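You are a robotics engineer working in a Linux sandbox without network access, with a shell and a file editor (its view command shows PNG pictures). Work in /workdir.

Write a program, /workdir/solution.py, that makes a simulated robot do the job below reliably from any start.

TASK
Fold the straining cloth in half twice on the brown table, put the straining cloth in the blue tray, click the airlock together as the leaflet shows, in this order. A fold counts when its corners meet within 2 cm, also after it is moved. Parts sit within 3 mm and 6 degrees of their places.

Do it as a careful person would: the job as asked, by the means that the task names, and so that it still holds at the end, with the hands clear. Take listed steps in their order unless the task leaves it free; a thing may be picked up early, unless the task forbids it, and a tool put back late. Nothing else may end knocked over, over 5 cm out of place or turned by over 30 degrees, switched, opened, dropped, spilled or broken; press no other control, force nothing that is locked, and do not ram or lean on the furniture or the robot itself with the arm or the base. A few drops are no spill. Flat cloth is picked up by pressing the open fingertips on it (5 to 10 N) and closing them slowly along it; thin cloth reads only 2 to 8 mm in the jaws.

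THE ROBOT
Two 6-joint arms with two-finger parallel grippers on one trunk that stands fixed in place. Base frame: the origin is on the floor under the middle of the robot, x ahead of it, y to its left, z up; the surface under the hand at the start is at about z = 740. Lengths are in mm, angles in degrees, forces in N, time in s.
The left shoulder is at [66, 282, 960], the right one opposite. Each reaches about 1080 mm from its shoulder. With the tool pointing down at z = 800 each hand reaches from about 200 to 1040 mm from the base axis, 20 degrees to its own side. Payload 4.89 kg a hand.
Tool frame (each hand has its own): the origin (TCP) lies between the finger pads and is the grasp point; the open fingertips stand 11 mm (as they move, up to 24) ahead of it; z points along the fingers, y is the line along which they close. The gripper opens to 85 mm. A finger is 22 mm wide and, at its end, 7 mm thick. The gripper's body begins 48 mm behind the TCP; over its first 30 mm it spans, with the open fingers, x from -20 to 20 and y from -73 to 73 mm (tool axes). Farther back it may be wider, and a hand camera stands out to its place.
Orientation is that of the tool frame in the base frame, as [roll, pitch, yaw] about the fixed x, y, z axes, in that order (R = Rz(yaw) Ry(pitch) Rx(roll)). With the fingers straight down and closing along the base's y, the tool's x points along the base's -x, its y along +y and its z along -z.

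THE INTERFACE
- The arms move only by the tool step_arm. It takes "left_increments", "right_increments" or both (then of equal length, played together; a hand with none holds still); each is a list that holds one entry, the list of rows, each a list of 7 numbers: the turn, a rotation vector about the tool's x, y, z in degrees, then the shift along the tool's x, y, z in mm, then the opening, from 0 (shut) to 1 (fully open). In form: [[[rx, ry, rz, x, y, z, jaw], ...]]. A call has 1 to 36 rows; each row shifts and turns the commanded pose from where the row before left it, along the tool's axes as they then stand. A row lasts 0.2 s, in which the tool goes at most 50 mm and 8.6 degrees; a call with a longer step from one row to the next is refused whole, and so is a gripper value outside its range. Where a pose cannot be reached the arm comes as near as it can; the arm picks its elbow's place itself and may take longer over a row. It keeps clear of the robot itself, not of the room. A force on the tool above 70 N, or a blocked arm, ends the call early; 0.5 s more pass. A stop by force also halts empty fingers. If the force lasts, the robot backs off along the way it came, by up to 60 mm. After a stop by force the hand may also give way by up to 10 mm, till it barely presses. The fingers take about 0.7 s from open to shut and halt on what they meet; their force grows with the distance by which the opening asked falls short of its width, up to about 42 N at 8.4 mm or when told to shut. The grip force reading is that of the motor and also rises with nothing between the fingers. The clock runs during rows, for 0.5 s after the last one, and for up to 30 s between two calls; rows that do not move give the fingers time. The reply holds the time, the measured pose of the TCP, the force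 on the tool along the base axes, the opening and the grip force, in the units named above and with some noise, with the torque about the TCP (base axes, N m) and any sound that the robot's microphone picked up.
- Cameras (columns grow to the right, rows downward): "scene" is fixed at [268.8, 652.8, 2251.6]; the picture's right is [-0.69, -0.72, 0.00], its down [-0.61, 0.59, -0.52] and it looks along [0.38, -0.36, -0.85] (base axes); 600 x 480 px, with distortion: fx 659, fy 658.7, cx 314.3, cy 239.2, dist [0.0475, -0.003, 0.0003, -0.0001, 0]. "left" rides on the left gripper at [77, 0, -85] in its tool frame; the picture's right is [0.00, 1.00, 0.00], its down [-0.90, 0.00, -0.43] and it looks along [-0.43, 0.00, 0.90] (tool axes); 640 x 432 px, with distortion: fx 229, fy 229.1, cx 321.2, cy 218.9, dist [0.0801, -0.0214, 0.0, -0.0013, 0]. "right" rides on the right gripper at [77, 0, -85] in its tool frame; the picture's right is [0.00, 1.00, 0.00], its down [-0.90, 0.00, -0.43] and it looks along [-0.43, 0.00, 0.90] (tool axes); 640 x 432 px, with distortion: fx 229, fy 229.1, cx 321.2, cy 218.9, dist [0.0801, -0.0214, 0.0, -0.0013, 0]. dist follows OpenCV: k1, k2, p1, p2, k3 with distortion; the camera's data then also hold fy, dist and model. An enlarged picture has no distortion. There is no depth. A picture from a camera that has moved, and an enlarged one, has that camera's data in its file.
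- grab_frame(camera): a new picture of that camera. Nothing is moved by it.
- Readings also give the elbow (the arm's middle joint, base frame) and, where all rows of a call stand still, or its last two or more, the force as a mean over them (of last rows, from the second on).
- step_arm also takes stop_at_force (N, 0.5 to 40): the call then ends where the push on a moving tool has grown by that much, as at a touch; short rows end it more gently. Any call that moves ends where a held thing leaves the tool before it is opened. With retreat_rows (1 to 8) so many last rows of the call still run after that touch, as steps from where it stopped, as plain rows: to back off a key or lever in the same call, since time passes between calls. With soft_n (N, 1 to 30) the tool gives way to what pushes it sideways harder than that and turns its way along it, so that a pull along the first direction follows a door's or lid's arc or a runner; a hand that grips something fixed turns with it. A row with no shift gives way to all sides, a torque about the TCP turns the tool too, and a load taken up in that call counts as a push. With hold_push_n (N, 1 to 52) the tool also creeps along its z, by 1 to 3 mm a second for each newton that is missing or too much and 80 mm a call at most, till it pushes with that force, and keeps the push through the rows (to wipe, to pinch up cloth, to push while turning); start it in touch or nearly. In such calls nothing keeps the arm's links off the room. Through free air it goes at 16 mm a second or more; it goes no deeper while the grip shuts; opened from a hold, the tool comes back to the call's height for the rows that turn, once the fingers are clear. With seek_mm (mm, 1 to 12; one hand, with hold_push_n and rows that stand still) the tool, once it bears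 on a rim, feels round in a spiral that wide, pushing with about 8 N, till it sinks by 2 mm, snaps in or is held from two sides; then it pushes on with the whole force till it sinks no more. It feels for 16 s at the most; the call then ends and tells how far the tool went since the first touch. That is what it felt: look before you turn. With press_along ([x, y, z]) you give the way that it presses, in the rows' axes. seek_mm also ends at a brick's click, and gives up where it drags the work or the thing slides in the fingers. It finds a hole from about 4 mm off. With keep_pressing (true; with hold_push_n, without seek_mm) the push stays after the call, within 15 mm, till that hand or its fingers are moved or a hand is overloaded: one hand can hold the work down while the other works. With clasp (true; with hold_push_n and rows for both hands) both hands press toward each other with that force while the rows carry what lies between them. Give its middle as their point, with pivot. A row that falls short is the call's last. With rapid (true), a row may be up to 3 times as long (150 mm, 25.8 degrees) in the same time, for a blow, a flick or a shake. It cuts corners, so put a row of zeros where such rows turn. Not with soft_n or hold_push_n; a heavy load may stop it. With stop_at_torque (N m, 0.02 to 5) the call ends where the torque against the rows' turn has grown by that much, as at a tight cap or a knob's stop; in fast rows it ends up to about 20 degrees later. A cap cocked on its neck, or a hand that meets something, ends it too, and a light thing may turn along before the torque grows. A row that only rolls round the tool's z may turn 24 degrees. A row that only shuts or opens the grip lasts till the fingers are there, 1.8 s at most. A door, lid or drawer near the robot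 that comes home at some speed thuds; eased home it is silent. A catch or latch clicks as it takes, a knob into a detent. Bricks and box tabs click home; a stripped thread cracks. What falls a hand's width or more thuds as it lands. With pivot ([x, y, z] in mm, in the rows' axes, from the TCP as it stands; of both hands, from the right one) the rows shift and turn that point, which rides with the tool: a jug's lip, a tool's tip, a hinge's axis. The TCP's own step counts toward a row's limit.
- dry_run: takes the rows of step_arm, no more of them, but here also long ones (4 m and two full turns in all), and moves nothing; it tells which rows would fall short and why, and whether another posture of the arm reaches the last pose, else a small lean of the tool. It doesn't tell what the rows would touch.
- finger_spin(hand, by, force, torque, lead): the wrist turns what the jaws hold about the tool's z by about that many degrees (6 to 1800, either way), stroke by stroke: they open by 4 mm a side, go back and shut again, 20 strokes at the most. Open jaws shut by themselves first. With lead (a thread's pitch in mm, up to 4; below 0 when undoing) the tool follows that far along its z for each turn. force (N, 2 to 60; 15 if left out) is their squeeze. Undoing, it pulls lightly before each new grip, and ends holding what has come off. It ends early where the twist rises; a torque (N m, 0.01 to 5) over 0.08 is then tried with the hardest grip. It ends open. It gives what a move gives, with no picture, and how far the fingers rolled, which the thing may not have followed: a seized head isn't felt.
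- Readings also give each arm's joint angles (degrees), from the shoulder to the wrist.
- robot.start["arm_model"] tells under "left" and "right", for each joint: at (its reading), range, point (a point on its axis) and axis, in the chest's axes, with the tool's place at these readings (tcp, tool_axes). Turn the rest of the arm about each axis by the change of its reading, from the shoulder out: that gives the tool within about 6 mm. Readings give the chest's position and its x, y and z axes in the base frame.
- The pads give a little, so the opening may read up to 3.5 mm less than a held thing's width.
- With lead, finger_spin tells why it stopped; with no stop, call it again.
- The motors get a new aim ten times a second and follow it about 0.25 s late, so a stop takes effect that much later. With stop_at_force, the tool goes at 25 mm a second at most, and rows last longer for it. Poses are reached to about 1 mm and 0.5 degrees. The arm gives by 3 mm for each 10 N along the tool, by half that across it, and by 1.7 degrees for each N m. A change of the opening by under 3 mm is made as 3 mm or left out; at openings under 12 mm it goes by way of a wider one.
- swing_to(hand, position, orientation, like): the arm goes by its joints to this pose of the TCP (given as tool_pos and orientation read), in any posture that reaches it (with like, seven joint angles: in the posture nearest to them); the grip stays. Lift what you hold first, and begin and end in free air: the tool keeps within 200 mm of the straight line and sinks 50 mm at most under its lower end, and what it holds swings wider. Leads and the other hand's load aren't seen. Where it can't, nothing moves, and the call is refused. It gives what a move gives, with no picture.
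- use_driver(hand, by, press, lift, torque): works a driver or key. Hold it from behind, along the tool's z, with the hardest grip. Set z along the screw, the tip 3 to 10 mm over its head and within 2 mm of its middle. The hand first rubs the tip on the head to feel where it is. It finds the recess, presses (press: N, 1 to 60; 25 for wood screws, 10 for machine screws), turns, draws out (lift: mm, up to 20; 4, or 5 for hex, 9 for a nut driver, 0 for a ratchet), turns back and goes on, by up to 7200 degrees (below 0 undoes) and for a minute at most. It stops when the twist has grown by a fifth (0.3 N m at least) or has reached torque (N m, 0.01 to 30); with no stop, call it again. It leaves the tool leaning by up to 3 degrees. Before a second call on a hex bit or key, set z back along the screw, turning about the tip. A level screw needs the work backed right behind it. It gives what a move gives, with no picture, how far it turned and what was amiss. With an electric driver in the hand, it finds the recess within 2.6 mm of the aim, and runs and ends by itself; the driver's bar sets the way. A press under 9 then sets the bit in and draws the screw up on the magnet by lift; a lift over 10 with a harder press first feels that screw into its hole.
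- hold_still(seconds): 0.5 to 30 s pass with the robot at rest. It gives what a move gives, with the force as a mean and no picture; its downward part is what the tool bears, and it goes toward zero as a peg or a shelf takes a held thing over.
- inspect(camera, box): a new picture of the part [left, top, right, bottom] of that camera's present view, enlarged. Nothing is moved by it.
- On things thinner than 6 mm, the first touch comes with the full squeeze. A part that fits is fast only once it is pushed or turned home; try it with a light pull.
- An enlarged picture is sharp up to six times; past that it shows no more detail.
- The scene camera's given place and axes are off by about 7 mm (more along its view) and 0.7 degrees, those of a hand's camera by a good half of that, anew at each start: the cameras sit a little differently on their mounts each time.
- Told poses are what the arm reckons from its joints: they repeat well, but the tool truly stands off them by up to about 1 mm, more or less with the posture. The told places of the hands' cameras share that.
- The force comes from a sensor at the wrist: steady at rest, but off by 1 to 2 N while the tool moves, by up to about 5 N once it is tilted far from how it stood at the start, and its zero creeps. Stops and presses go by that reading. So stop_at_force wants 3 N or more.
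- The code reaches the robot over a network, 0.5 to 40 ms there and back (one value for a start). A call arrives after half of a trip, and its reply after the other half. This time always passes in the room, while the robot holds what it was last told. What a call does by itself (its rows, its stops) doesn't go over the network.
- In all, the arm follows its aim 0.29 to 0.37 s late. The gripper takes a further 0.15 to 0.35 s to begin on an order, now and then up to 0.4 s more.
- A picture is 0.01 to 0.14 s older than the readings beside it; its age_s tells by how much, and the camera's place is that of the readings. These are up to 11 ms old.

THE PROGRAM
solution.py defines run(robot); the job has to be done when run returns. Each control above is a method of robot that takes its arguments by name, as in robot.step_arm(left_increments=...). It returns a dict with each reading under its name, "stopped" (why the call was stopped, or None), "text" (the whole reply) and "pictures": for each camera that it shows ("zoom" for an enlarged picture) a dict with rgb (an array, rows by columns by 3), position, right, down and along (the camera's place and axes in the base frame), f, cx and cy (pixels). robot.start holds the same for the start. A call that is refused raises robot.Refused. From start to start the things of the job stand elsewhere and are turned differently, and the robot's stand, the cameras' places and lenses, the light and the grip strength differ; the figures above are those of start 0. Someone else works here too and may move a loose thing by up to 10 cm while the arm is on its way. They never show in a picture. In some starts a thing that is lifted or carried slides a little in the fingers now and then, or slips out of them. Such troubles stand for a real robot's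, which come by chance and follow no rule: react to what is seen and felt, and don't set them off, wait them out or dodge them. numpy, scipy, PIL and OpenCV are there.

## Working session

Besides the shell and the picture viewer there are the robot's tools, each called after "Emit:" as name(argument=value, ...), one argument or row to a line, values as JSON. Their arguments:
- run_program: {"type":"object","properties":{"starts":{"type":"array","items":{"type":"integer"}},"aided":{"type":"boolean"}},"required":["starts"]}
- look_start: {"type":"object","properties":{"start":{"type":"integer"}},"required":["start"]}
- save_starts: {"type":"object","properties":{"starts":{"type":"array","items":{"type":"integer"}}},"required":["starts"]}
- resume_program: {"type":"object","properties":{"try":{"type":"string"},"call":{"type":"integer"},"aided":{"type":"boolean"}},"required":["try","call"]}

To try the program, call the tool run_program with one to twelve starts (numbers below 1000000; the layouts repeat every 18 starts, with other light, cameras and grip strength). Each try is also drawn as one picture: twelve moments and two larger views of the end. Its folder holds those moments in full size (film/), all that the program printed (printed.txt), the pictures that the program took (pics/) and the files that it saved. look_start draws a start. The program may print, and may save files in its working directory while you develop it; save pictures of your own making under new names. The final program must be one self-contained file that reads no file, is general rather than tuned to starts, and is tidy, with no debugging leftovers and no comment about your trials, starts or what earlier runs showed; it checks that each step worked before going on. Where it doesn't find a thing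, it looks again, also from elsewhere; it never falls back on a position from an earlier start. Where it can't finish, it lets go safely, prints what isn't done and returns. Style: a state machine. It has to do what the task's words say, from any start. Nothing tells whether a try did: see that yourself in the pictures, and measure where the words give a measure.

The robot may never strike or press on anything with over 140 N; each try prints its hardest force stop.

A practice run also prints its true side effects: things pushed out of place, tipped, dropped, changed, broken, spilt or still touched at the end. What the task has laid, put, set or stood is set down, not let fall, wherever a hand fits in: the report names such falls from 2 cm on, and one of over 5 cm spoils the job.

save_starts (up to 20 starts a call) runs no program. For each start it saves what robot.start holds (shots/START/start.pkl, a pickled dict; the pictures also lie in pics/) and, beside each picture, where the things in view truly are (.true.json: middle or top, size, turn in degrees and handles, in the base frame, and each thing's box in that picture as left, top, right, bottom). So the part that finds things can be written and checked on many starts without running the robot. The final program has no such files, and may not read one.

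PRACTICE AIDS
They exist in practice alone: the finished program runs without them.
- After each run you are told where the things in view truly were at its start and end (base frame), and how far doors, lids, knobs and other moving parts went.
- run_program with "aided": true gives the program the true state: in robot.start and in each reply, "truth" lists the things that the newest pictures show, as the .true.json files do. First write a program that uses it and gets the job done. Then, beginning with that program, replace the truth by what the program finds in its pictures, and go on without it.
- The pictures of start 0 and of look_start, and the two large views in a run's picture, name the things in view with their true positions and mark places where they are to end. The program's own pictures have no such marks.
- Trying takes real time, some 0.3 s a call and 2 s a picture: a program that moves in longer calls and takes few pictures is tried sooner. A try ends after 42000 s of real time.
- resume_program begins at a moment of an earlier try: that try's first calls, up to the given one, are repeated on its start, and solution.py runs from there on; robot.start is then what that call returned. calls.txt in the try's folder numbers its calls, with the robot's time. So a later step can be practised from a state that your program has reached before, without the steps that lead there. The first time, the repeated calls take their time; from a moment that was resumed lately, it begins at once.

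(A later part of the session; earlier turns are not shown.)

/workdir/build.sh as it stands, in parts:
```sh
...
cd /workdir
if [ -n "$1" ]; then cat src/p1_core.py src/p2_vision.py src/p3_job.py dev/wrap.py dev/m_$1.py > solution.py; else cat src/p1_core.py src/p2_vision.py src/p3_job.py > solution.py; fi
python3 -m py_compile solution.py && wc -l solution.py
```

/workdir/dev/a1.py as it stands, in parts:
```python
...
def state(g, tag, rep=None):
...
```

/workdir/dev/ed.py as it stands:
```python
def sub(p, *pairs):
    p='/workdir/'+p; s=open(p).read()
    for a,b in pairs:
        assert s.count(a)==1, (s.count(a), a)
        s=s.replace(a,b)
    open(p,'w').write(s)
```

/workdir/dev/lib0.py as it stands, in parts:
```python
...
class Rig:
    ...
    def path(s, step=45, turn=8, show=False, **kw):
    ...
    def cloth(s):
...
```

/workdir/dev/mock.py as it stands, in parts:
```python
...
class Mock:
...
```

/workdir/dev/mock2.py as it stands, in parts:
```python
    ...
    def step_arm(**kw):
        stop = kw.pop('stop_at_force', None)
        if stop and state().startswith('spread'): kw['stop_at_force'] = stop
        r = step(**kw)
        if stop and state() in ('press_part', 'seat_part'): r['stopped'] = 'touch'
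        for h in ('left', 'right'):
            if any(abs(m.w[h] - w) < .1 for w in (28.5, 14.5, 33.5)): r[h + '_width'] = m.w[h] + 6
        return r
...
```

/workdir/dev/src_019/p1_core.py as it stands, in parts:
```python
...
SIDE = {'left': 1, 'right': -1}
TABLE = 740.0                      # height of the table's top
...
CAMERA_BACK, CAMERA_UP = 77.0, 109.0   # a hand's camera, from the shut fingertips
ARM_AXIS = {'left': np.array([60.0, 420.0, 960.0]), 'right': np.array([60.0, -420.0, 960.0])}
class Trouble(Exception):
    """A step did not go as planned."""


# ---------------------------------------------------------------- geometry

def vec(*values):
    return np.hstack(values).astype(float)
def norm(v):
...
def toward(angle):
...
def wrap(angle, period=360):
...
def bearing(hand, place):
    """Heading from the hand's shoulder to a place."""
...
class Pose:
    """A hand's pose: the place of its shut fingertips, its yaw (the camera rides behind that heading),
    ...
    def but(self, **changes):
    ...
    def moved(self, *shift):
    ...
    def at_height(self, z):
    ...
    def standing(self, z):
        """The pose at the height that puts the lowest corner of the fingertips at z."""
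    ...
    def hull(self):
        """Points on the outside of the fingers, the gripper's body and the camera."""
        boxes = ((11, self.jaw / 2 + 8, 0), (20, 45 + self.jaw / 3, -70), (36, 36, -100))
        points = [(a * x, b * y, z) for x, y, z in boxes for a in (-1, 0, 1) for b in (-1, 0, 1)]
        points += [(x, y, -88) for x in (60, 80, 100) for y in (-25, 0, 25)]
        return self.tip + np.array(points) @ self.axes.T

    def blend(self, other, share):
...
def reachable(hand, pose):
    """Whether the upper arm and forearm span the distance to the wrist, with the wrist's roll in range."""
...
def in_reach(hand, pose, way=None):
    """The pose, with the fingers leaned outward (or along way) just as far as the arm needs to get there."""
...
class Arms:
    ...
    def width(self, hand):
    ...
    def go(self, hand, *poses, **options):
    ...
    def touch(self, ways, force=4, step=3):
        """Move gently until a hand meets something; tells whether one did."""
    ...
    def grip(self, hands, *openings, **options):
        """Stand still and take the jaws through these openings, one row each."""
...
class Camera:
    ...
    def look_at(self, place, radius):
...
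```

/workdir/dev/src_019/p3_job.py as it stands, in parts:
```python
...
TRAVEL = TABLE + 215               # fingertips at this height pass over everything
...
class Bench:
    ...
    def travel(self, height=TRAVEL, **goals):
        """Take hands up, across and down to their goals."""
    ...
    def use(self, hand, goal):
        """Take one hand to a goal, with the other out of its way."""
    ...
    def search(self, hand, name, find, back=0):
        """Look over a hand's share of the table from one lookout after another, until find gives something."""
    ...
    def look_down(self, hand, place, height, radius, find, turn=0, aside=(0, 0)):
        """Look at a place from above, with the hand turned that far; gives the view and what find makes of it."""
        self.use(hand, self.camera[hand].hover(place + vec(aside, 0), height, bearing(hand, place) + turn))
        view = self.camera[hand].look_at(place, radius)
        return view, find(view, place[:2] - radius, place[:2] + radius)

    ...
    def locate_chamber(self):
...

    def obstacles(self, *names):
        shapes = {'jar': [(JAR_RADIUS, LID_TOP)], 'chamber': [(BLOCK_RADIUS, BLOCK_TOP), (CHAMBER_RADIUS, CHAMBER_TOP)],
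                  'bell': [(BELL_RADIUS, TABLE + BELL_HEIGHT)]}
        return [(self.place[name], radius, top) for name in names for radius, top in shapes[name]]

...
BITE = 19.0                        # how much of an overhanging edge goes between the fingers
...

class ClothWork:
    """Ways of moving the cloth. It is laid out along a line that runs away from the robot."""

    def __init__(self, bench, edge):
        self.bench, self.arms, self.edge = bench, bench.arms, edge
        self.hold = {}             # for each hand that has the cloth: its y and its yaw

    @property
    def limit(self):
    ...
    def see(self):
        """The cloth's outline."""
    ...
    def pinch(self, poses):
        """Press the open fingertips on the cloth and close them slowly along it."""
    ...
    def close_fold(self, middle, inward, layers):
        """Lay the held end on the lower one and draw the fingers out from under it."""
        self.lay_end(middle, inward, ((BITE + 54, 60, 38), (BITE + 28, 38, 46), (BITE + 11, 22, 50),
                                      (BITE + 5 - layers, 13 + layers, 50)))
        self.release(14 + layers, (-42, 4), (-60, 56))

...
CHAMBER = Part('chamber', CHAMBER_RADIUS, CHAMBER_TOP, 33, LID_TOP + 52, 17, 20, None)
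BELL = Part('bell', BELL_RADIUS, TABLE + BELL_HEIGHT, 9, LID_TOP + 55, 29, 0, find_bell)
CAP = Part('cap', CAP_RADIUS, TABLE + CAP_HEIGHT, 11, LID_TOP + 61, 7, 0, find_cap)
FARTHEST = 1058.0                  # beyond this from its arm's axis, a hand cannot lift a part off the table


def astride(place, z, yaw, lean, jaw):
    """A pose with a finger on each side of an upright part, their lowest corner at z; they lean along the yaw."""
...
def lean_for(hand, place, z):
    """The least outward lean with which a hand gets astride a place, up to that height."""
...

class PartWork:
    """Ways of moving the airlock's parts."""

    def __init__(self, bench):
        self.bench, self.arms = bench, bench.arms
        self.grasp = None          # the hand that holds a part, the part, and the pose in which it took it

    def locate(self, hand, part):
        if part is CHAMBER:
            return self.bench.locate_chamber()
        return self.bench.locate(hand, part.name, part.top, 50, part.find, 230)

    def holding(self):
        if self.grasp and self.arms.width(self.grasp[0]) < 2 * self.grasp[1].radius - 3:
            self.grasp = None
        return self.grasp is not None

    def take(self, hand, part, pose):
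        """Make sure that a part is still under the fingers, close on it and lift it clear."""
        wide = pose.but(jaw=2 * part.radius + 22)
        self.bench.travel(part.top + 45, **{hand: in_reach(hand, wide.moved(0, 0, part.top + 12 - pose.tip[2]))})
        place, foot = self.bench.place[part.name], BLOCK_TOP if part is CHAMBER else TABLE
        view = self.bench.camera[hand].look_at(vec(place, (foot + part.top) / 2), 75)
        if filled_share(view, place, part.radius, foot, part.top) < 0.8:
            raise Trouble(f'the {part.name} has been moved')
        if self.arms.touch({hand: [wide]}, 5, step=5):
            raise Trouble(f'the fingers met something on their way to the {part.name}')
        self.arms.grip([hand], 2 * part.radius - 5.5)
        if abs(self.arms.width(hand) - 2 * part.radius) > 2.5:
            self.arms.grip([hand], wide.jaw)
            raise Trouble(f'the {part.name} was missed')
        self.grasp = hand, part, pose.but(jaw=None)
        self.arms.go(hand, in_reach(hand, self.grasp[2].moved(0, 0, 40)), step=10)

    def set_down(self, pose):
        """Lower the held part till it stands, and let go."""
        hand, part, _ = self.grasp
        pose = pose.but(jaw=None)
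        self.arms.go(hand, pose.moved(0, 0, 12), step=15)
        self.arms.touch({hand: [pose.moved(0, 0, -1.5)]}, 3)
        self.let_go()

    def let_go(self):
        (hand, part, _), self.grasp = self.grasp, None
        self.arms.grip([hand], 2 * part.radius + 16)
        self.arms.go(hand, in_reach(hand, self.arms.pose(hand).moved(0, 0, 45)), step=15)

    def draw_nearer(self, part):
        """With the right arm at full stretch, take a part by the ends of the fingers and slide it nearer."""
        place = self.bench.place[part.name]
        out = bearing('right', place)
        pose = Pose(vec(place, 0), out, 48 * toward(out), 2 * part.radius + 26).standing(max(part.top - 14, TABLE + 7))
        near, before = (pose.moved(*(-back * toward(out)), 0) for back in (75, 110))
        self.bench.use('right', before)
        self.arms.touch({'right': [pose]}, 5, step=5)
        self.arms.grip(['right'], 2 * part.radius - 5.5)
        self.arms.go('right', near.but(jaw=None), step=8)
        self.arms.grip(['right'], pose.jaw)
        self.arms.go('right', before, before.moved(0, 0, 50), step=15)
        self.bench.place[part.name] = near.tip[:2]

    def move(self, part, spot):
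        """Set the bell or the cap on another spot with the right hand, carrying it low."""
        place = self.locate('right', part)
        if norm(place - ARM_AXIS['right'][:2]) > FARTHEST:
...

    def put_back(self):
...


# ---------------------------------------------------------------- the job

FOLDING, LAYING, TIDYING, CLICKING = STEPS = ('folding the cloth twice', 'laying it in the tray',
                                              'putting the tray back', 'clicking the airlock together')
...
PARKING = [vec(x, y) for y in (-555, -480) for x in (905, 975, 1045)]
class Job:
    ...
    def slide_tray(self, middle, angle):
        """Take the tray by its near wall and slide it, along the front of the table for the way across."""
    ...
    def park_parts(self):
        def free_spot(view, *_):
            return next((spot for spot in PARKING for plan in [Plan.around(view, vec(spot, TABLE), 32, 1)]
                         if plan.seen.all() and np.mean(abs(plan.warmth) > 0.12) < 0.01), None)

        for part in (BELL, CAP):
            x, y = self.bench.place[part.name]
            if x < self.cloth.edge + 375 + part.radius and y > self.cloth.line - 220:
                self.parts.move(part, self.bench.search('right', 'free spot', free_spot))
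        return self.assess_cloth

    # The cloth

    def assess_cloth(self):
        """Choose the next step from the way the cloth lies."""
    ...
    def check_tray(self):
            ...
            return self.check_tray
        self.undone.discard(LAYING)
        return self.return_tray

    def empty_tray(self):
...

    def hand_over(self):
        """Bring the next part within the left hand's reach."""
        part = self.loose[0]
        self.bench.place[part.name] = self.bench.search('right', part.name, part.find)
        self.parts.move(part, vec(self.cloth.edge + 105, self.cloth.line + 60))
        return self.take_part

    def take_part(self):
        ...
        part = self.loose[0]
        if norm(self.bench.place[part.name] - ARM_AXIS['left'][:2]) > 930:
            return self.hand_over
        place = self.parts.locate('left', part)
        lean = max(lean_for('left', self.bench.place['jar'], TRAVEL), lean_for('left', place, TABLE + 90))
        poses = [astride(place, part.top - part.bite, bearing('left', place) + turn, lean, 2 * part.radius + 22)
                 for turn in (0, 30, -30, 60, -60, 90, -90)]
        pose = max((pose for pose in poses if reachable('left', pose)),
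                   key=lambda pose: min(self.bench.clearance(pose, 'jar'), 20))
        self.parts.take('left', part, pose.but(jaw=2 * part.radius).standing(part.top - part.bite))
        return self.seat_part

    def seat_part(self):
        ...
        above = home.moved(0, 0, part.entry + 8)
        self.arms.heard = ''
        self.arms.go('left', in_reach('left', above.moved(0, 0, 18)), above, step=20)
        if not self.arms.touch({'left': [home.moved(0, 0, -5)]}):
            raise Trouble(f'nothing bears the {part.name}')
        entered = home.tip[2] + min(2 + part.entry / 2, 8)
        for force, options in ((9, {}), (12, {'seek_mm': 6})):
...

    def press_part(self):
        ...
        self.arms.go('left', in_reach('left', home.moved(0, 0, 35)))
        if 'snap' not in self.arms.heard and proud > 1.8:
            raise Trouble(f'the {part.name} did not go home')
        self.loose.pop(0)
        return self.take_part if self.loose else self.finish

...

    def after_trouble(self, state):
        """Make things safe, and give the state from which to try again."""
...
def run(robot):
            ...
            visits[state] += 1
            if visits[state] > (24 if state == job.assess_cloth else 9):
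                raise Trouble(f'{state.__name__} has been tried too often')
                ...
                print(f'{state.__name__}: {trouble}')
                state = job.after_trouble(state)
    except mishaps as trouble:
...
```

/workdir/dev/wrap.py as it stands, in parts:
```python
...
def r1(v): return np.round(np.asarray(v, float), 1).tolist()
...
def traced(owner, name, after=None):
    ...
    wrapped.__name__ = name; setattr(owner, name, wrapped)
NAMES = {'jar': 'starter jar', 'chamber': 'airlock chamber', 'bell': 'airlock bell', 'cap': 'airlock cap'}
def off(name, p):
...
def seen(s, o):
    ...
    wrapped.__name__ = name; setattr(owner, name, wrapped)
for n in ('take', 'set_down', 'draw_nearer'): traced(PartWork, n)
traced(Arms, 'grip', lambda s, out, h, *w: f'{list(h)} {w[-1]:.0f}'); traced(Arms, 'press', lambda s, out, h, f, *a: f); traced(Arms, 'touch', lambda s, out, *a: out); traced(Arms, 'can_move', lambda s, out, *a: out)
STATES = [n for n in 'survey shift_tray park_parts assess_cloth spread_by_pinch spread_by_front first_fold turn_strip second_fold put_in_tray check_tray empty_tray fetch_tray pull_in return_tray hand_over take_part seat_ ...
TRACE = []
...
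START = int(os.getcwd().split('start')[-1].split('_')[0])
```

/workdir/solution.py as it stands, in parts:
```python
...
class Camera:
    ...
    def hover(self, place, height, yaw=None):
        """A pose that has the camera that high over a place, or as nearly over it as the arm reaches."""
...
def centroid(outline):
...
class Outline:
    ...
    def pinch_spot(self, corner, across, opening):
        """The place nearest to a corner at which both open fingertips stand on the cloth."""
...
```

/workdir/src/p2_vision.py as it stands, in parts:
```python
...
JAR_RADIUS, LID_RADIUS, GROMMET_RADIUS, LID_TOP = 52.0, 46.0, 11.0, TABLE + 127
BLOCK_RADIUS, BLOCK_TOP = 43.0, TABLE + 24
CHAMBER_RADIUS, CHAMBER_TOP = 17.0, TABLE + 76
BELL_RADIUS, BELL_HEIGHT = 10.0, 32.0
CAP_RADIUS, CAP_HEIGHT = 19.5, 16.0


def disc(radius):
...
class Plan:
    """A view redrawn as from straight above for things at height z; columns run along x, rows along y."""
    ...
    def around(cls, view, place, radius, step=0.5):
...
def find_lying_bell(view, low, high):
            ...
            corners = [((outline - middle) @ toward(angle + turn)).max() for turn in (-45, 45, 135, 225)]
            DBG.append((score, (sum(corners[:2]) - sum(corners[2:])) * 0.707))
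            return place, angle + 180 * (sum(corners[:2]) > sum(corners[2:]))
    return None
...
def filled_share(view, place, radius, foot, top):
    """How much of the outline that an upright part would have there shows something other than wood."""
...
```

View /workdir/dev/m.png

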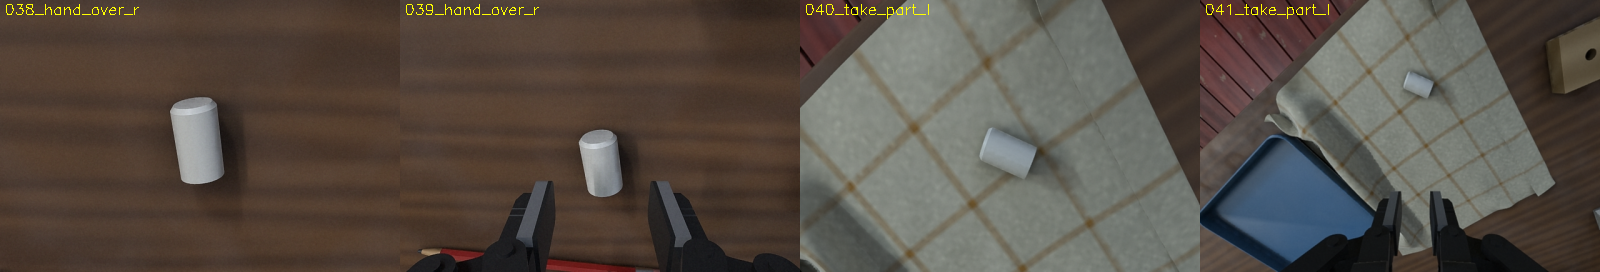

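```bash
cd /workdir && grep -h -A12 "== press_part" runs/019_start30[678]/log.txt | grep -E "touch|press|heard" | head -40; cat dev/mock.py | head -70
```

```text
== press_part c248 rt2734 t446 l(892,346,931.9) w49.6
  touch True t451 l(891,347,921.4) w20.0
  press 20 t453 l(891,347,920.9) w20.0 F[0, 0, 19]
      ! heard: snap
  press 30 t456 l(891,347,920.0) w20.4 F[-3, 0, 30]
  touch True t458
== press_part c291 rt2956 t516 l(891,346,965.6) w36.3
  touch True t522 l(891,347,922.0) w0.0
  press 12 t524 l(891,347,921.9) w0.0 F[0, 0, 13]
  touch True t526
== press_part c334 rt3197 t583 l(891,346,957.3) w55.1
  touch True t588 l(891,347,930.3) w0.0
      ! heard: snap
  press 20 t590 l(891,346,928.7) w0.0 F[-1, 0, 20]
  touch True t592
== press_part c275 rt2894 t488 l(866,296,932.1) w49.5
  touch True t494 l(866,296,921.4) w19.5
      ! heard: snap
  press 20 t496 l(866,295,920.1) w20.0 F[-3, 0, 20]
  touch True t498
== press_part c317 rt3107 t556 l(866,296,965.4) w36.5
  touch True t561 l(865,296,921.9) w0.0
  press 12 t564 l(865,296,921.8) w0.0 F[-1, 0, 12]
  touch True t566
== press_part c359 rt3343 t623 l(866,296,962.7) w55.5
  touch True t628 l(865,296,930.3) w0.0
  press 20 t630 l(866,296,929.6) w0.0 F[-1, 0, 19]
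      ! heard: snap
  press 30 t632 l(866,296,928.5) w0.0 F[-4, 0, 29]
  touch True t635
== press_part c263 rt3266 t492 l(938,276,928.0) w50.0
  touch True t497 l(941,276,922.1) w20.4
      ! heard: snap
  press 20 t499 l(941,276,920.4) w20.4 F[0, 0, 18]
  touch True t501
== press_part c305 rt3471 t557 l(936,276,965.8) w36.4
  touch True t562 l(939,276,922.4) w0.0
  press 12 t564 l(938,276,922.2) w0.0 F[-2, 0, 12]
  touch True t567
== press_part c347 rt3694 t619 l(936,277,963.4) w55.2
"""kinematic stand-in for the robot: only to catch coding errors and reach problems"""
import sys; sys.path.insert(0,'/workdir/dev')
import numpy as np, cv2, pickle, json, os
from ik import Arm
from lib0 import rpy, Rot, stretch, project
class Refused(Exception): pass
class Mock:
    Refused = Refused
    def __init__(s, start=2, corners=None):
        s.start = pickle.load(open(f'/workdir/shots/{start}/start.pkl','rb'))
        s.things = {}
        for c in ('scene','left','right'):
            for t in json.load(open(f'/workdir/shots/{start}/pics/000_{c}.true.json'))['things']: s.things[t['name']] = t
        c = s.things['straining cloth']; c['own_corners'] = corners or [[615,165,741],[935,165,741],[935,-165,741],[615,-165,741]]; c['lies_open'] = 1.0
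        s.start['truth'] = list(s.things.values())
        s.p = {h: np.array(s.start[h+'_tool_pos']) for h in ('left','right')}; s.R = {h: rpy(s.start[h+'_orientation']) for h in s.p}; s.w = {h: 85. for h in s.p}; s.t = 0
        s.mount = {}; s.arm = {h: Arm(s.start, h) for h in s.p}
        for h in s.p:
            pic = s.start['pictures'][h]
            s.mount[h] = {k: s.R[h].T @ (pic[k] - (s.p[h] if k == 'position' else 0)) for k in ('position','right','down','along')}
    def reply(s, pics={}, stopped=None):
        d = dict(stopped=stopped, text='', time_s=round(s.t,1), pictures=pics, truth=list(s.things.values()))
        for h in s.p:
            d.update({h+'_tool_pos': np.round(s.p[h],1).tolist(), h+'_orientation': np.round(Rot.from_matrix(s.R[h]).as_euler('xyz',degrees=True),1).tolist(), h+'_contact_force':[0,0,0], h+'_torque':[0,0,0], h+'_width': max(3.0,round(s.w[h],1)), h+'_gripper_force':0, h+'_joint angles': s.start[h+'_joint angles'], h+'_elbow': s.start[h+'_elbow']})
        return d
    def step_arm(s, left_increments=None, right_increments=None, **kw):
        n = set(); warned = set()
        for h, inc in (('left',left_increments),('right',right_increments)):
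            if inc is None: continue
            rows = inc[0]; n.add(len(rows)); assert 1 <= len(rows) <= 36, len(rows)
            json.dumps(rows)
            for k, r in enumerate(rows):
                if kw.get('stop_at_force') and k >= 4 and len(rows) > 5: break
                assert np.linalg.norm(r[:3]) <= 8.6 or (abs(r[0])+abs(r[1]) < 1e-6 and abs(r[2]) <= 24), r
                assert np.linalg.norm(r[3:6]) <= 50 and 0 <= r[6] <= 1, r
                s.p[h] = s.p[h] + s.R[h] @ r[3:6]; s.R[h] = s.R[h] @ Rot.from_rotvec(r[:3],degrees=True).as_matrix(); s.w[h] = r[6]*85
                a = s.arm[h]; e = a.solve(s.p[h], s.R[h])
                if e > 2 and h not in warned: warned.add(h); print('  !! short', h, f't={s.t:.0f}', np.round(s.p[h]), round(e), np.round(a.q))
        assert len(n) == 1
        s.t += 0.2*n.pop()+0.5
        return s.reply()
    def pretend(s, name):
        c = s.things['straining cloth']
        if name.startswith('f1'): c['own_corners'] = [[635,160,741],[635,162,742],[635,-160,742],[635,-162,741]]; s.shape = [[635,160,741],[795,160,741],[795,-160,741],[635,-160,741]]
        if name.startswith('ro'): c['own_corners'] = [[612,-80,741],[613,-81,742],[945,-80,742],[945,-81,741]]; s.shape = [[612,80,741],[945,80,741],[945,-80,741],[612,-80,741]]
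        if name.startswith('f2'): c['own_corners'] = [[635,80,741]]*4; s.shape = [[635,80,741],[795,80,741],[795,-80,741],[635,-80,741]]
    shape = None
    def dry_run(s, **kw): json.dumps(kw); return {'text': 'every row is in reach'}
    def hold_still(s, seconds): s.t += seconds; return s.reply()
    def cam(s, h):
        pic = dict(s.start['pictures'][h])
        if h != 'scene': pic.update({k: s.R[h] @ v + (s.p[h] if k == 'position' else 0) for k, v in s.mount[h].items()})
        return pic
    def draw(s, pic, shape):
        im = np.full((*shape,3), (95,69,48), np.uint8)
        cv2.fillPoly(im, [np.clip(project({**pic,'dist':None}, s.shape or s.things['straining cloth']['own_corners']),-5000,5000).astype(np.int32)], (200,189,166))
        pic['rgb'] = im; return pic
    def grab_frame(s, camera): pic = s.cam(camera); return s.reply({camera: s.draw(pic, pic['rgb'].shape[:2])})
    def inspect(s, camera, box):
        pic = s.cam(camera); H, W = pic['rgb'].shape[:2]
        assert 0 <= box[0] < box[2] <= W and 0 <= box[1] < box[3] <= H, box
        k = min(640/(box[2]-box[0]), 640/(box[3]-box[1]))
        pic = {**{a: pic[a] for a in ('position','right','down','along')}, 'f': pic['f']*k, 'cx': (pic['cx']-box[0])*k, 'cy': (pic['cy']-box[1])*k}
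        return s.reply({'zoom': s.draw(pic, (int((box[3]-box[1])*k), int((box[2]-box[0])*k)))})
if __name__ == '__main__':
    for st in map(int, sys.argv[1:]):
        d = f'/tmp/mock/x_start{st}'; os.makedirs(d, exist_ok=True); os.chdir(d)
        ns = {'__name__':'solution'}; exec(compile(open('/workdir/solution.py').read(),'solution.py','exec'), ns); ns['run'](Mock(st % 18))
```

```bash
cd /workdir && python3 - <<'E'
import sys; sys.path.insert(0,'dev')
from ed import sub
sub('src/p2_vision.py',
("            DBG.append((score, (sum(corners[:2]) - sum(corners[2:])) * 0.707))\n",""))
sub('src/p1_core.py',
('''    """A step did not go as planned."""
''','''    """A step did not go as planned."""


class Lost(Trouble):
    """A part is nowhere on the table."""
'''),
('''"""Points on the outside of the fingers, the gripper's body and the camera."""
        boxes = ((11, self.jaw / 2 + 8, 0), (20, 45 + self.jaw / 3, -70), (36, 36, -100))
''','''"""Points on the outside of the fingers, the gripper's body, the wrist and the camera."""
        boxes = [(11, self.jaw / 2 + 8, 0), (20, 45 + self.jaw / 3, -70)] + [(36, 36, z) for z in (-100, -150, -200)]
'''))
s=open('src/p3_job.py').read()
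a=s.index("class PartWork:"); b=s.index("# ---------------------------------------------------------------- the job")
s=s[:a]+'''class PartWork:
    """Ways of moving the airlock's parts."""

    def __init__(self, bench):
        self.bench, self.arms = bench, bench.arms
        self.grasp = None          # the hand that holds a part, the part, and the pose in which it took it

    def locate(self, hand, part):
        """Where a part is, and the heading of its top if it lies on its side (else None)."""
        if part is CHAMBER:
            return self.bench.locate_chamber(), None
        try:
            place = self.bench.locate(hand, part.name, part.top, 50, part.find, 230)
        except Trouble:
            self.find_again(part)
            raise
        if part is BELL:           # far out, the camera gets straight above it only with the hand turned round
            turn = 150 * SIDE[hand] if norm(place - ARM_AXIS[hand][:2]) > 860 else 0
            lie = self.bench.look_down(hand, vec(place, TABLE + BELL_RADIUS), 240, 45, find_lying_bell, turn)[1]
            if lie:
                self.bench.place['bell'] = lie[0]
                return lie
        return place, None

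    def find_again(self, part):
        """Search the whole table for a part that has got far from its place."""
        for hand in ('right', 'left'):
            with suppress(Trouble):
                self.bench.place[part.name] = self.bench.search(hand, part.name, part.find)
                return self.bench.locate(hand, part.name, part.top, 50, part.find, 230)
        raise Lost(f'the {part.name} is not on the table')

    def plan_grip(self, hand, part, place, pointing, z, least_lean):
        """The plainest pose astride a part that keeps clear of the jar and the block; None if it is too far."""
        def clearance(pose):
            return self.bench.clearance(pose.but(jaw=pose.jaw + 22), 'jar', *['chamber'] * (part is not CHAMBER))

        def cluttered(yaw, jaw):
            return sum(filled_share(view, place + side * (jaw / 2 + 13) * toward(yaw + 90), 11, TABLE, TABLE + 8)
                       for side in (-1, 1))

        out = bearing(hand, place)
        ways = [(out + turn, 2 * part.radius, 0) for turn in range(-90, 91, 30)]
        if pointing is not None:   # by the sides or by the ends, wherever the fingers have bare wood
            view = self.bench.camera[hand].look_at(vec(place, TABLE), 50)
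            ways = [(out + wrap(pointing + turn - out), jaw, 80 * cluttered(pointing + turn, jaw))
                    for turn, jaw in zip((0, 90, 180, 270), 2 * (2 * BELL_RADIUS, BELL_HEIGHT))]
        costs = {pose: cost + lean + abs(yaw - out) / 4 + 10 * max(0, 20 - clearance(pose))
                 for yaw, jaw, cost in ways for lean in range(least_lean, max(least_lean, 44) + 1, 2)
                 for pose in [astride(place, z, yaw, lean, jaw)] if reachable(hand, pose.moved(0, 0, 40))}
        best = min(costs, key=costs.get, default=None)
        if best and clearance(best) < 3:
            raise Trouble(f'there is no room to take the {part.name}')
        return best

    def holding(self):
        if self.grasp and self.arms.width(self.grasp[0]) < self.grasp[2].jaw - 3:
            self.grasp = None
        return self.grasp is not None

    def take(self, hand, part, pose):
        """Make sure that a part is still under the fingers, close on it and lift it clear."""
        wide = pose.but(jaw=pose.jaw + 22)
        self.bench.travel(**{hand: in_reach(hand, wide.moved(0, 0, part.top + 12 - pose.tip[2]))})
        place, foot = self.bench.place[part.name], BLOCK_TOP if part is CHAMBER else TABLE
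        view = self.bench.camera[hand].look_at(vec(place, (foot + part.top) / 2), 75)
        if filled_share(view, place, part.radius, foot, part.top) < 0.8:
            raise Trouble(f'the {part.name} has been moved')
        if self.arms.touch({hand: [wide]}, 5, step=5):
            raise Trouble(f'the fingers met something on their way to the {part.name}')
        self.arms.grip([hand], pose.jaw - 5.5)
        if abs(self.arms.width(hand) - pose.jaw) > 2.5:
            self.arms.grip([hand], wide.jaw)
            raise Trouble(f'the {part.name} was missed')
        self.grasp = hand, part, pose
        self.arms.go(hand, in_reach(hand, pose.moved(0, 0, 40).but(jaw=None)), step=10)

    def bring(self, *poses):
        """Carry the held part over these poses, low unless the jar or the block is near, and set it down."""
        hand, part, taken = self.grasp
        way = [pose.moved(0, 0, 40) for pose in (taken, *poses)]
        if any(self.bench.clearance(a.blend(b, k / 20), 'jar', 'chamber') < 20
               for a, b in zip(way, way[1:]) for k in range(21)):
            way = [pose.at_height(TRAVEL + 20) for pose in way]
        self.arms.go(hand, *(in_reach(hand, pose.but(jaw=None)) for pose in way), step=30)
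        if not self.holding():
            raise Trouble(f'the {part.name} has slipped from the fingers')
        self.set_down(poses[-1])

    def set_down(self, pose):
        """Lower the held part till it stands, and let go."""
        hand, pose = self.grasp[0], pose.but(jaw=None)
        self.arms.go(hand, pose.moved(0, 0, 12), step=15)
        self.arms.touch({hand: [pose.moved(0, 0, -2)]}, 3)
        self.let_go()

    def let_go(self):
        (hand, _, taken), self.grasp = self.grasp, None
        self.arms.grip([hand], taken.jaw + 16)
        self.arms.go(hand, in_reach(hand, self.arms.pose(hand).moved(0, 0, 45)), step=15)

    def draw_nearer(self, part):
        """With the right arm at full stretch, take a part by the ends of the fingers and slide it nearer."""
        place = self.bench.place[part.name]
        out = bearing('right', place)
        pose = Pose(vec(place, 0), out, 48 * toward(out), 2 * part.radius + 26).standing(TABLE + 7)
        near, before = (pose.moved(*(-back * toward(out)), 0) for back in (75, 110))
        self.bench.use('right', before)
        self.arms.touch({'right': [pose]}, 5, step=5)
        self.arms.grip(['right'], 2 * part.radius - 5.5)
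        self.arms.go('right', near.but(jaw=None), step=8)
        self.arms.grip(['right'], pose.jaw)
        self.arms.go('right', before, before.moved(0, 0, 50), step=15)
        self.bench.place[part.name] = near.tip[:2]

    def move(self, hand, part, spot, via=()):
        """Set the bell or the cap on another spot; a lying bell is turned toward the heading for tipping it up."""
        for _ in range(3):
            place, pointing = self.locate(hand, part)
            held = part if pointing is None else LYING_BELL
            z = max(TABLE + 3, held.top - 20)
            here = self.plan_grip(hand, part, place, pointing, z, lean_for(hand, spot, TABLE + 45))
            if here or hand == 'left':
                break
            self.draw_nearer(part)
        if not here:
            raise Trouble(f'the {part.name} is out of reach')

        def at(goal, turn):
            return astride(goal, z, bearing(hand, goal) + turn, norm(here.lean), here.jaw)

        wanted = bearing(hand, spot) if pointing is None else here.yaw + TIPPING - pointing
        there = min((at(spot, turn) for turn in range(-120, 121, 4) if reachable(hand, at(spot, turn).moved(0, 0, 40))),
                    key=lambda pose: abs(wrap(pose.yaw - wanted)) + 1000 * (self.bench.clearance(pose, 'jar') < 15))
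        self.take(hand, held, here)
        self.bring(*(at(point, 0) for point in via), there)
        self.bench.place[part.name] = spot

    def tip_up(self, place, pointing):
        """Take the lying bell by its sides with the left hand, and swing the hand over it till it stands."""
        along = toward(pointing)
        lying = Pose(vec(place - 2 * along, 0), wrap(pointing), -60 * along, 2 * BELL_RADIUS).standing(TABLE + 2)
        self.take('left', LYING_BELL, lying)
        self.bring(lying.but(lean=30 * along).at_height(TABLE + BELL_HEIGHT / 2 - 2))

    def put_back(self):
        """Return a held part to where it was taken from."""
        if self.holding():
            hand, _, pose = self.grasp
            self.bench.travel(TRAVEL + 20, **{hand: in_reach(hand, pose.moved(0, 0, 40).but(jaw=None))})
            self.set_down(pose)


'''+s[b:]
open('src/p3_job.py','w').write(s)
sub('src/p3_job.py',
('''FARTHEST = 1058.0                  # beyond this from its arm's axis, a hand cannot lift a part off the table
''','''LYING_BELL = BELL._replace(top=TABLE + 2 * BELL_RADIUS)
TIPPING = -125.0                   # with its top toward this heading, the left hand can tip up a lying bell
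'''),
('''        """Look at a place from above, with the hand turned that far; gives the view and what find makes of it."""
''','''        """Look at a place from above, with the hand turned that far; gives the view and what find makes of it."""
        if norm(place[:2] - self.place['jar']) < 230:
            height = max(height, AIRLOCK_TOP + 12 + CAMERA_UP - place[2])
'''),
('''        shapes = {'jar': [(JAR_RADIUS, LID_TOP)], 'chamber': [(BLOCK_RADIUS, BLOCK_TOP), (CHAMBER_RADIUS, CHAMBER_TOP)],
''','''        shapes = {'jar': [(JAR_RADIUS, LID_TOP), (CAP_RADIUS, AIRLOCK_TOP)],
                  'chamber': [(BLOCK_RADIUS, BLOCK_TOP), (CHAMBER_RADIUS, CHAMBER_TOP)],
'''),
("11, LID_TOP + 61, 7, 0, find_cap)","11, AIRLOCK_TOP, 7, 0, find_cap)"),
('''    def obstacles(self''','''    def free_spot(self, spots):
        """The first of these spots that shows only wood."""
        def find(view, *_):
            return next((spot for spot in spots for plan in [Plan.around(view, vec(spot, TABLE), 32, 1)]
                         if plan.seen.all() and np.mean(abs(plan.warmth) > 0.12) < 0.01), None)

        return self.search('right', 'free spot', find)

    def obstacles(self'''),
('''        def free_spot(view, *_):
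            return next((spot for spot in PARKING for plan in [Plan.around(view, vec(spot, TABLE), 32, 1)]
                         if plan.seen.all() and np.mean(abs(plan.warmth) > 0.12) < 0.01), None)

        for part in (BELL, CAP):
            x, y = self.bench.place[part.name]
            if x < self.cloth.edge + 375 + part.radius and y > self.cloth.line - 220:
                self.parts.move(part, self.bench.search('right', 'free spot', free_spot))
''','''        """Take the bell and the cap out of the way of the cloth and the tray."""
        for part in (BELL, CAP):
            x, y = self.bench.place[part.name]
            if x - part.radius < self.cloth.edge + (375 if y > self.cloth.line - 220 else 270):
                self.parts.move('right', part, self.bench.free_spot(PARKING))
'''),
('''        self.undone.discard(LAYING)
        return self.return_tray
''','''        self.undone.discard(LAYING)
        return self.hand_over
'''),
('''    def hand_over(self):
        """Bring the next part within the left hand's reach."""
        part = self.loose[0]
        self.bench.place[part.name] = self.bench.search('right', part.name, part.find)
        self.parts.move(part, vec(self.cloth.edge + 105, self.cloth.line + 60))
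        return self.take_part
''','''    def open_spots(self):
        """Spots that both hands reach, where the cloth has been."""
        return [vec(self.cloth.edge + x, self.cloth.line + y) for x, y in ((175, 60), (105, 60), (240, 70))]

    def far_from_left(self, part):
        return part is not CHAMBER and norm(self.bench.place[part.name] - ARM_AXIS['left'][:2]) > 930

    def hand_over(self):
        """Bring the cap and the bell well within the left hand's reach, by a way that leads round the tray."""
        for part in filter(self.far_from_left, self.loose[::-1]):
            spot, corner = self.bench.free_spot(self.open_spots()), vec(self.cloth.edge + 320, self.cloth.line - 20)
            y = self.bench.place[part.name][1]
            self.parts.move('left' if y > 0 else 'right', part, spot, [corner] * int(y < corner[1]))
        return self.return_tray
'''),
('''        if norm(self.bench.place[part.name] - ARM_AXIS['left'][:2]) > 930:
            return self.hand_over
        place = self.parts.locate('left', part)
        lean = max(lean_for('left', self.bench.place['jar'], TRAVEL), lean_for('left', place, TABLE + 90))
        poses = [astride(place, part.top - part.bite, bearing('left', place) + turn, lean, 2 * part.radius + 22)
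                 for turn in (0, 30, -30, 60, -60, 90, -90)]
        pose = max((pose for pose in poses if reachable('left', pose)),
                   key=lambda pose: min(self.bench.clearance(pose, 'jar'), 20))
        self.parts.take('left', part, pose.but(jaw=2 * part.radius).standing(part.top - part.bite))
        return self.seat_part
''','''        if self.far_from_left(part):
            return self.hand_over
        place, pointing = self.parts.locate('left', part)
        if pointing is not None:
            return self.stand_up
        lean = lean_for('left', self.bench.place['jar'], TRAVEL)
        pose = self.parts.plan_grip('left', part, place, None, part.top - part.bite, lean)
        if not pose:
            raise Trouble(f'the {part.name} is out of reach')
        self.parts.take('left', part, pose)
        return self.seat_part

    def stand_up(self):
        """Lay the fallen bell on an open spot with the right heading, then tip it onto its foot."""
        place, pointing = self.parts.locate('left', BELL)
        if pointing is None:
            return self.take_part
        placed = any(norm(place - spot) < 30 for spot in self.open_spots())
        if placed and abs(wrap(pointing - TIPPING)) < 15:
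            self.parts.tip_up(place, pointing)
        else:
            self.parts.move('left', BELL, place if placed else self.bench.free_spot(self.open_spots()))
        return self.stand_up
'''),
("        self.arms.heard = ''\n        self.arms.go('left', in_reach('left', above","        self.arms.go('left', in_reach('left', above"),
('''        if 'snap' not in self.arms.heard and proud > 1.8:
            raise Trouble(f'the {part.name} did not go home')
        self.loose.pop(0)
''','''        if 'snap' not in self.arms.heard and abs(proud) > 1.8:
            raise Trouble(f'the {part.name} did not go home')
        self.loose.pop(0)
        self.arms.heard = ''
'''),
('''    def after_trouble(self, state):''','''    def after_trouble(self, state, trouble):'''),
('''            return self.assess_cloth
        return state
''','''            return self.assess_cloth
        if state in (self.take_part, self.stand_up):   # a part that is not on the table may have fallen into its place
            return self.press_part if isinstance(trouble, Lost) else self.take_part
        return state
'''),
("job.after_trouble(state)","job.after_trouble(state, trouble)"),
("(24 if state == job.assess_cloth else 9)","(24 if state in (job.assess_cloth, job.take_part) else 10)"),
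)
sub('src/p2_vision.py',("CAP_RADIUS, CAP_HEIGHT = 19.5, 16.0\n","CAP_RADIUS, CAP_HEIGHT = 19.5, 16.0\nAIRLOCK_TOP = LID_TOP + 61\n"))
E
./build.sh full
```

```text
1627 solution.py
```

```bash
cd /workdir && python3 - <<'E'
import sys; sys.path.insert(0,'dev')
from ed import sub
sub('src/p3_job.py',
('''        if not self.arms.touch({'left': [home.moved(0, 0, -5)]}):
            raise Trouble(f'the {part.name} is not on the jar')
''','''        if not self.arms.touch({'left': [home.moved(0, 0, -5)]}) or self.arms.pose('left').tip[2] < home.tip[2] - 2:
            return self.take_part          # it is not on the jar
'''),
("and abs(proud) > 1.8:","and proud > 1.8:"),
("(BITE + 5 - layers, 13 + layers, 50)","(BITE + layers, 13 + layers, 50)"))
sub('dev/wrap.py',("hand_over take_part","hand_over stand_up take_part"),
("for n in ('take', 'set_down', 'draw_nearer'): traced(PartWork, n)","""for n in ('take', 'set_down', 'draw_nearer'): traced(PartWork, n)
traced(PartWork, 'locate', lambda s, out, h, part: f"{part.name} lie {r1(out[0])} {out[1] and round(wrap(out[1]))} true {[TRUE.get(NAMES[part.name], {}).get(k) for k in ('centre', 'tilt')]}")
traced(PartWork, 'plan_grip', lambda s, p, *a: p and f"yaw {p.yaw:.0f} lean {norm(p.lean):.0f} jaw {p.jaw}")"""))
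E
cat > dev/m_drop.py <<'E'
DONE = set()
CASES = {0: ('park_parts', 'bell', 0.2), 1: ('hand_over', 'bell', 0.8), 2: ('seat_part', 'bell', 0.6), 3: ('seat_part', 'chamber', 0.5),
         4: ('park_parts', 'bell', 0.7), 5: ('seat_part', 'cap', 0.7), 6: ('hand_over', 'bell', 0.4), 7: ('seat_part', 'bell', 1.0),
         8: ('seat_part', 'chamber', 1.0), 9: ('hand_over', 'bell', 0.05), 10: ('seat_part', 'bell', 0.85), 11: ('seat_part', 'chamber', 0.15)}
CASE = CASES[START % 12]
def drop(parts, goal, share):
    arms = parts.arms; hand, part, taken = parts.grasp; DONE.add('drop'); TRACE.append(f'DROP{CASE}')
    p = arms.pose(hand); p = p.blend(goal.but(jaw=None), share); p = in_reach(hand, p.but(lean=p.lean + 33 * toward(bearing(hand, p.tip) + 75 * (-1) ** (START // 2))))
    arms.go(hand, p, step=30); arms.grip([hand], taken.jaw + 14); arms.grip([hand], *[taken.jaw - 5.5] * 8)
    raise Trouble('dropped')
_bring = PartWork.bring
def bring(self, *poses):
    if 'drop' not in DONE and self.grasp[1].name == CASE[1] and (STATE[0] == CASE[0] or STATE[0] == 'hand_over' and CASE[0] == 'park_parts'): drop(self, poses[0].moved(0, 0, 40), CASE[2])
    return _bring(self, *poses)
PartWork.bring = bring
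def detour(job, name):
    if name == 'assess_cloth':
        o = job.cloth.see(); arms = job.arms; e = job.cloth.edge
        job.cloth.pinch({'right': Pose(vec(o.pinch_spot(centroid(o.points), toward(90), 40), 0), 0, jaw=40).standing(TABLE + 6)})
        p = arms.pose('right'); arms.go('right', p.at_height(TABLE + 300), Pose((e + 128, -488, TABLE + 300)), step=30); arms.grip(['right'], *[0] * 12)
        arms.go('right', Pose((e + 128, -488, TABLE + 50)), step=15); arms.grip(['right'], 50); arms.go('right', Pose((e + 128, -488, TABLE + 150)))
        job.slide_tray(vec(e + 128, job.cloth.line - 209), 0)
        return job.hand_over
    if name == 'seat_part' and 'drop' not in DONE and CASE[:2] == (name, job.loose[0].name):
        arms = job.arms; arms.go('left', in_reach('left', arms.pose('left').at_height(TRAVEL + 18)))
        with suppress(Trouble): drop(job.parts, job.bench.camera['left'].hover(vec(job.bench.place['jar'], LID_TOP), 215), CASE[2])
        job.let_go()
        if CASE[1] == 'chamber':
            with suppress(Trouble): job.bench.search('left', 'x', lambda *a: None)
            c = vec(*TRUE['airlock chamber']['centre']); print(TRUE['airlock chamber'])
            for turn in (0, 150): job.bench.look_down('left', c, 260, 60, lambda *a: None, turn)
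            job.bench.look_down('left', c, 260, 160, lambda *a: None)
            return None
    return False
E
cat > dev/mock3.py <<'E'
"""lying bell scenarios against the kinematic stand-in"""
import sys, os; sys.path.insert(0,'/workdir/dev')
import numpy as np
from mock import Mock
rng=np.random.default_rng(int(sys.argv[1]))
for n in range(int(sys.argv[2])):
    st=int(rng.choice([0,2,3,4,9])); d = f'/tmp/mock/x_start{st}'; os.makedirs(d, exist_ok=True); os.chdir(d)
    ns = {'__name__':'solution'}; exec(compile(open('/workdir/solution.py').read(),'solution.py','exec'), ns)
    m = Mock(st); T = m.things; xy = lambda n: np.array(T[n]['centre'][:2], float)
    m.draw = lambda pic, shape: {**pic, 'rgb': np.full((8,8, 3), (95, 69, 48), np.uint8)}
    bell={'p':np.array([rng.uniform(680,1030), rng.uniform(-580,420)]), 'h':rng.uniform(-180,180)}
    if np.linalg.norm(bell['p']-xy('starter jar'))<70 or np.linalg.norm(bell['p']-xy('airlock chamber'))<60: continue
    job=ns['Job'](m); job.cloth=ns['ClothWork'](job.bench,593.); job.loose=[ns['BELL']]
    job.bench.place.update(jar=xy('starter jar'),chamber=xy('airlock chamber'),bell=bell['p'],cap=np.array([768,-10.]))
    f=lambda *a: bell['p']; ns['BELL']=ns['BELL']._replace(find=f); job.loose=[ns['BELL']]
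    ns['find_lying_bell']=lambda *a: None if bell['h'] is None else (bell['p'],bell['h'])
    ns['filled_share']=lambda v,p,r,*a: 0 if r==11 else 1
    job.bench.free_spot=lambda spots: spots[int(rng.integers(3))]
    PW=ns['PartWork']; sd=PW.set_down; dn=PW.draw_nearer; ev=[]
    def set_down(self,pose):
        taken=self.grasp[2]; ev.append(f"{self.grasp[0][0]}:{taken.yaw:.0f}/{np.linalg.norm(taken.lean):.0f}/{taken.jaw:.0f}->{pose.yaw:.0f}")
        bell['h']=None if abs(np.linalg.norm(taken.lean)-60)<1 else bell['h']+pose.yaw-taken.yaw
        bell['p']=pose.tip[:2]-0.2*pose.lean; sd(self,pose)
    def draw(self,part): dn(self,part); bell['p']=self.bench.place['bell']; ev.append('draw')
    PW.set_down=set_down; PW.draw_nearer=draw
    rep=m.reply
    def reply(*a,**k):
        r=rep(*a,**k)
        for h in ('left','right'):
            if any(abs(m.w[h]-w)<.1 for w in (14.5,26.5)): r[h+'_width']=m.w[h]+6
        return r
    m.reply=reply; step=m.step_arm
    def step_arm(**kw): kw.pop('stop_at_force',None); return step(**kw)
    m.step_arm=step_arm
    print(st,bell['p'].round(),round(bell['h']),end=' '); s=job.take_part
    try:
        for k in range(14):
            s=s()
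            if s==job.seat_part: break
    except ns['Trouble'] as e: print('TROUBLE',e,end=' ')
    print(*ev, 'OK' if s==job.seat_part else 'FAIL', round(m.t))
E
./build.sh full; python3 dev/mock2.py 0 9 4; python3 dev/mock3.py 1 40
```

```text
1629 solution.py
--- 0
giving up: seat_part has been tried too often
not done: clicking the airlock together
P0.22 P0.42 E0.82 P0.82 F0.96 turn[320, 320] seco[320, 320] put_[460] retu[460] rt=7
sim time 698
--- 9
giving up: seat_part has been tried too often
not done: clicking the airlock together
P0.22 P0.42 E0.82 P0.82 F0.96 turn[320, 320] seco[320, 320] put_[460] retu[460] rt=7
sim time 723
--- 4
giving up: seat_part has been tried too often
not done: clicking the airlock together
P0.22 P0.42 E0.82 P0.82 F0.96 turn[320, 320] seco[320, 320] put_[460] retu[460] rt=8
sim time 704
3 [1013. -436.] 162 r:-18/12/20->57 l:-123/60/20->-123 OK 75
2 [828. 248.] -33 l:57/16/32->-35 l:-125/60/20->-125 OK 60
3 [795. 208.] -71 l:19/0/32->-35 l:-125/60/20->-125 OK 58
3 [ 727. -177.] -107 l:-17/0/32->-34 l:-124/60/20->-124 OK 86
2 [ 943. -300.] -5 r:-5/0/20->-90 l:0/0/32->-35 l:-125/60/20->-125 OK 99
9 [1017.  145.] 15   !! short left t=58 [824. -56. 767.] 140 [ 37.  91.   0.   4.  84. 149. -75.]
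  !! short left t=60 [824. -56. 763.] 63 [ 37. 101.   0.   2.  73. 149. -76.]
  !! short left t=60 [823. -56. 771.] 138 [ 37.  91.   0.   4.  84. 149. -75.]
l:15/26/20->-119 l:-119/60/20->-119 OK 98
2 [736. 390.] 6 l:6/0/20->-123 l:-123/60/20->-123 OK 65
0 [898. 197.] 41 TROUBLE there is no room to take the bell FAIL 32
9 [694. -51.] -15 l:-15/0/20->-125 l:-125/60/20->-125 OK 56
4 [ 944. -432.] 115 r:25/0/32->143 l:-127/60/20->-127 OK 80
0 [ 955. -388.] 109 r:19/0/32->145 l:-125/60/20->-125 OK 109
0 [ 987. -108.] -81 r:9/18/32->-35 l:-125/60/20->-125 OK 103
0 [906. 140.] 121 l:31/6/32->91 l:1/0/20->55 l:-125/60/20->-125 OK 146
2 [755.  59.] 110 l:-70/0/20->55 l:-125/60/20->-125 OK 92
9 [733. -98.] 142   !! short left t=55 [841. -29. 787.] 29 [  14.   86.    0.    2.   73.   62. -116.]
  !! short left t=56 [841. -29. 784.] 27 [  14.   87.    0.    2.   73.   62. -116.]
  !! short left t=57 [841. -29. 773.] 17 [  14.   87.    0.    2.   74.   63. -116.]
l:-38/0/20->53 l:-127/60/20->-127 OK 89
3 [ 886. -556.] 62 r:-28/0/32->145 l:-125/60/20->-125 OK 73
9 [969. 306.] 58 l:-32/2/32->86 l:-4/0/20->54 l:-126/60/20->-126 OK 111
2 [ 949. -368.] 119 r:29/0/32->146 l:-124/60/20->-124 OK 80
0 [ 969. -415.] -45 r:45/0/32->-35 l:-125/60/20->-125 OK 107
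2 [ 922. -401.] -37 r:-37/0/20->-87 l:3/0/32->-34 l:-124/60/20->-124 OK 98
0 [ 772. -159.] -142 l:-52/2/32->-34 l:-124/60/20->-124 OK 88
4 [813. 145.] 55 l:-35/0/32->87 l:-3/0/20->55 l:-125/60/20->-125 OK 91
3 [984.  52.] 112 l:22/32/32->89 l:-1/0/20->57 l:-123/60/20->-123 OK 94
2 [ 870. -384.] 179 r:-1/0/20->54 l:-126/60/20->-126 OK 68
2 [ 770. -507.] -87 r:3/0/32->-35 l:-125/60/20->-125 OK 99
4 [ 924. -451.] -45 r:-45/0/20->-91 l:-1/0/32->-37 l:-127/60/20->-127 OK 99
3 [ 913. -124.] 31 r:31/0/20->-87 l:3/0/32->-34 l:-124/60/20->-124 OK 98
9 [ 934. -215.] -19 r:-19/0/20->-90 l:0/0/32->-36 l:-126/60/20->-126 OK 85
2 [ 718. -377.] -78 r:12/0/32->-34 l:-124/60/20->-124 OK 69
2 [790.  -3.] 170 l:-10/0/20->54 l:-126/60/20->-126 OK 69
9 [957. 179.] 35   !! short left t=113 [841. -29. 787.] 30 [  14.   87.    0.    2.   73.   62. -116.]
  !! short left t=114 [841. -29. 784.] 27 [  14.   87.    0.    2.   73.   62. -116.]
  !! short left t=115 [841. -29. 773.] 14 [  14.   87.    0.    2.   75.   62. -116.]
l:-55/6/32->77 l:-13/0/20->53 l:-127/60/20->-127 OK 147
2 [921. -80.] -152 r:28/4/20->57 l:-123/60/20->-123 OK 103
0 [ 754. -447.] 2 r:2/0/20->-87 l:3/0/32->-34 l:-124/60/20->-124 OK 93
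2 [783. 189.] 9 l:9/0/20->-125 l:-125/60/20->-125 OK 84
9 [1018. -178.] -74 r:16/20/32->-36 l:-126/60/20->-126 OK 66
```

```bash
cd /workdir && python3 - <<'E'
import sys; sys.path.insert(0,'dev')
from ed import sub
sub('src/p3_job.py',("(105, 60), (240, 70))","(105, 60), (140, 5))"),("lean_for(hand, spot, TABLE + 45))","lean_for(hand, spot, z + 45))"))
sub('dev/mock2.py',("        r = step(**kw)\n","        if stop and state() == 'press_part': kw['left_increments'] = [kw['left_increments'][0][:-2]]\n        r = step(**kw)\n"))
E
./build.sh full; python3 dev/mock2.py 0 9 4;  python3 dev/mock3.py 2 25 | grep -v "OK [0-9]*$"; ./build.sh drop
```

```text
1629 solution.py
--- 0
done
P0.22 P0.42 E0.82 P0.82 F0.96 turn[320, 320] seco[320, 320] put_[460] retu[460] rt=6
sim time 564
--- 9
done
P0.22 P0.42 E0.82 P0.82 F0.96 turn[320, 320] seco[320, 320] put_[460] retu[460] rt=6
sim time 557
--- 4
done
P0.22 P0.42 E0.82 P0.82 F0.96 turn[320, 320] seco[320, 320] put_[460] retu[460] rt=6
sim time 559
3 [992.  34.] 119 TROUBLE there is no room to take the bell FAIL 10
3 [994. 255.] -41 TROUBLE there is no room to take the bell FAIL 10
1657 solution.py
```

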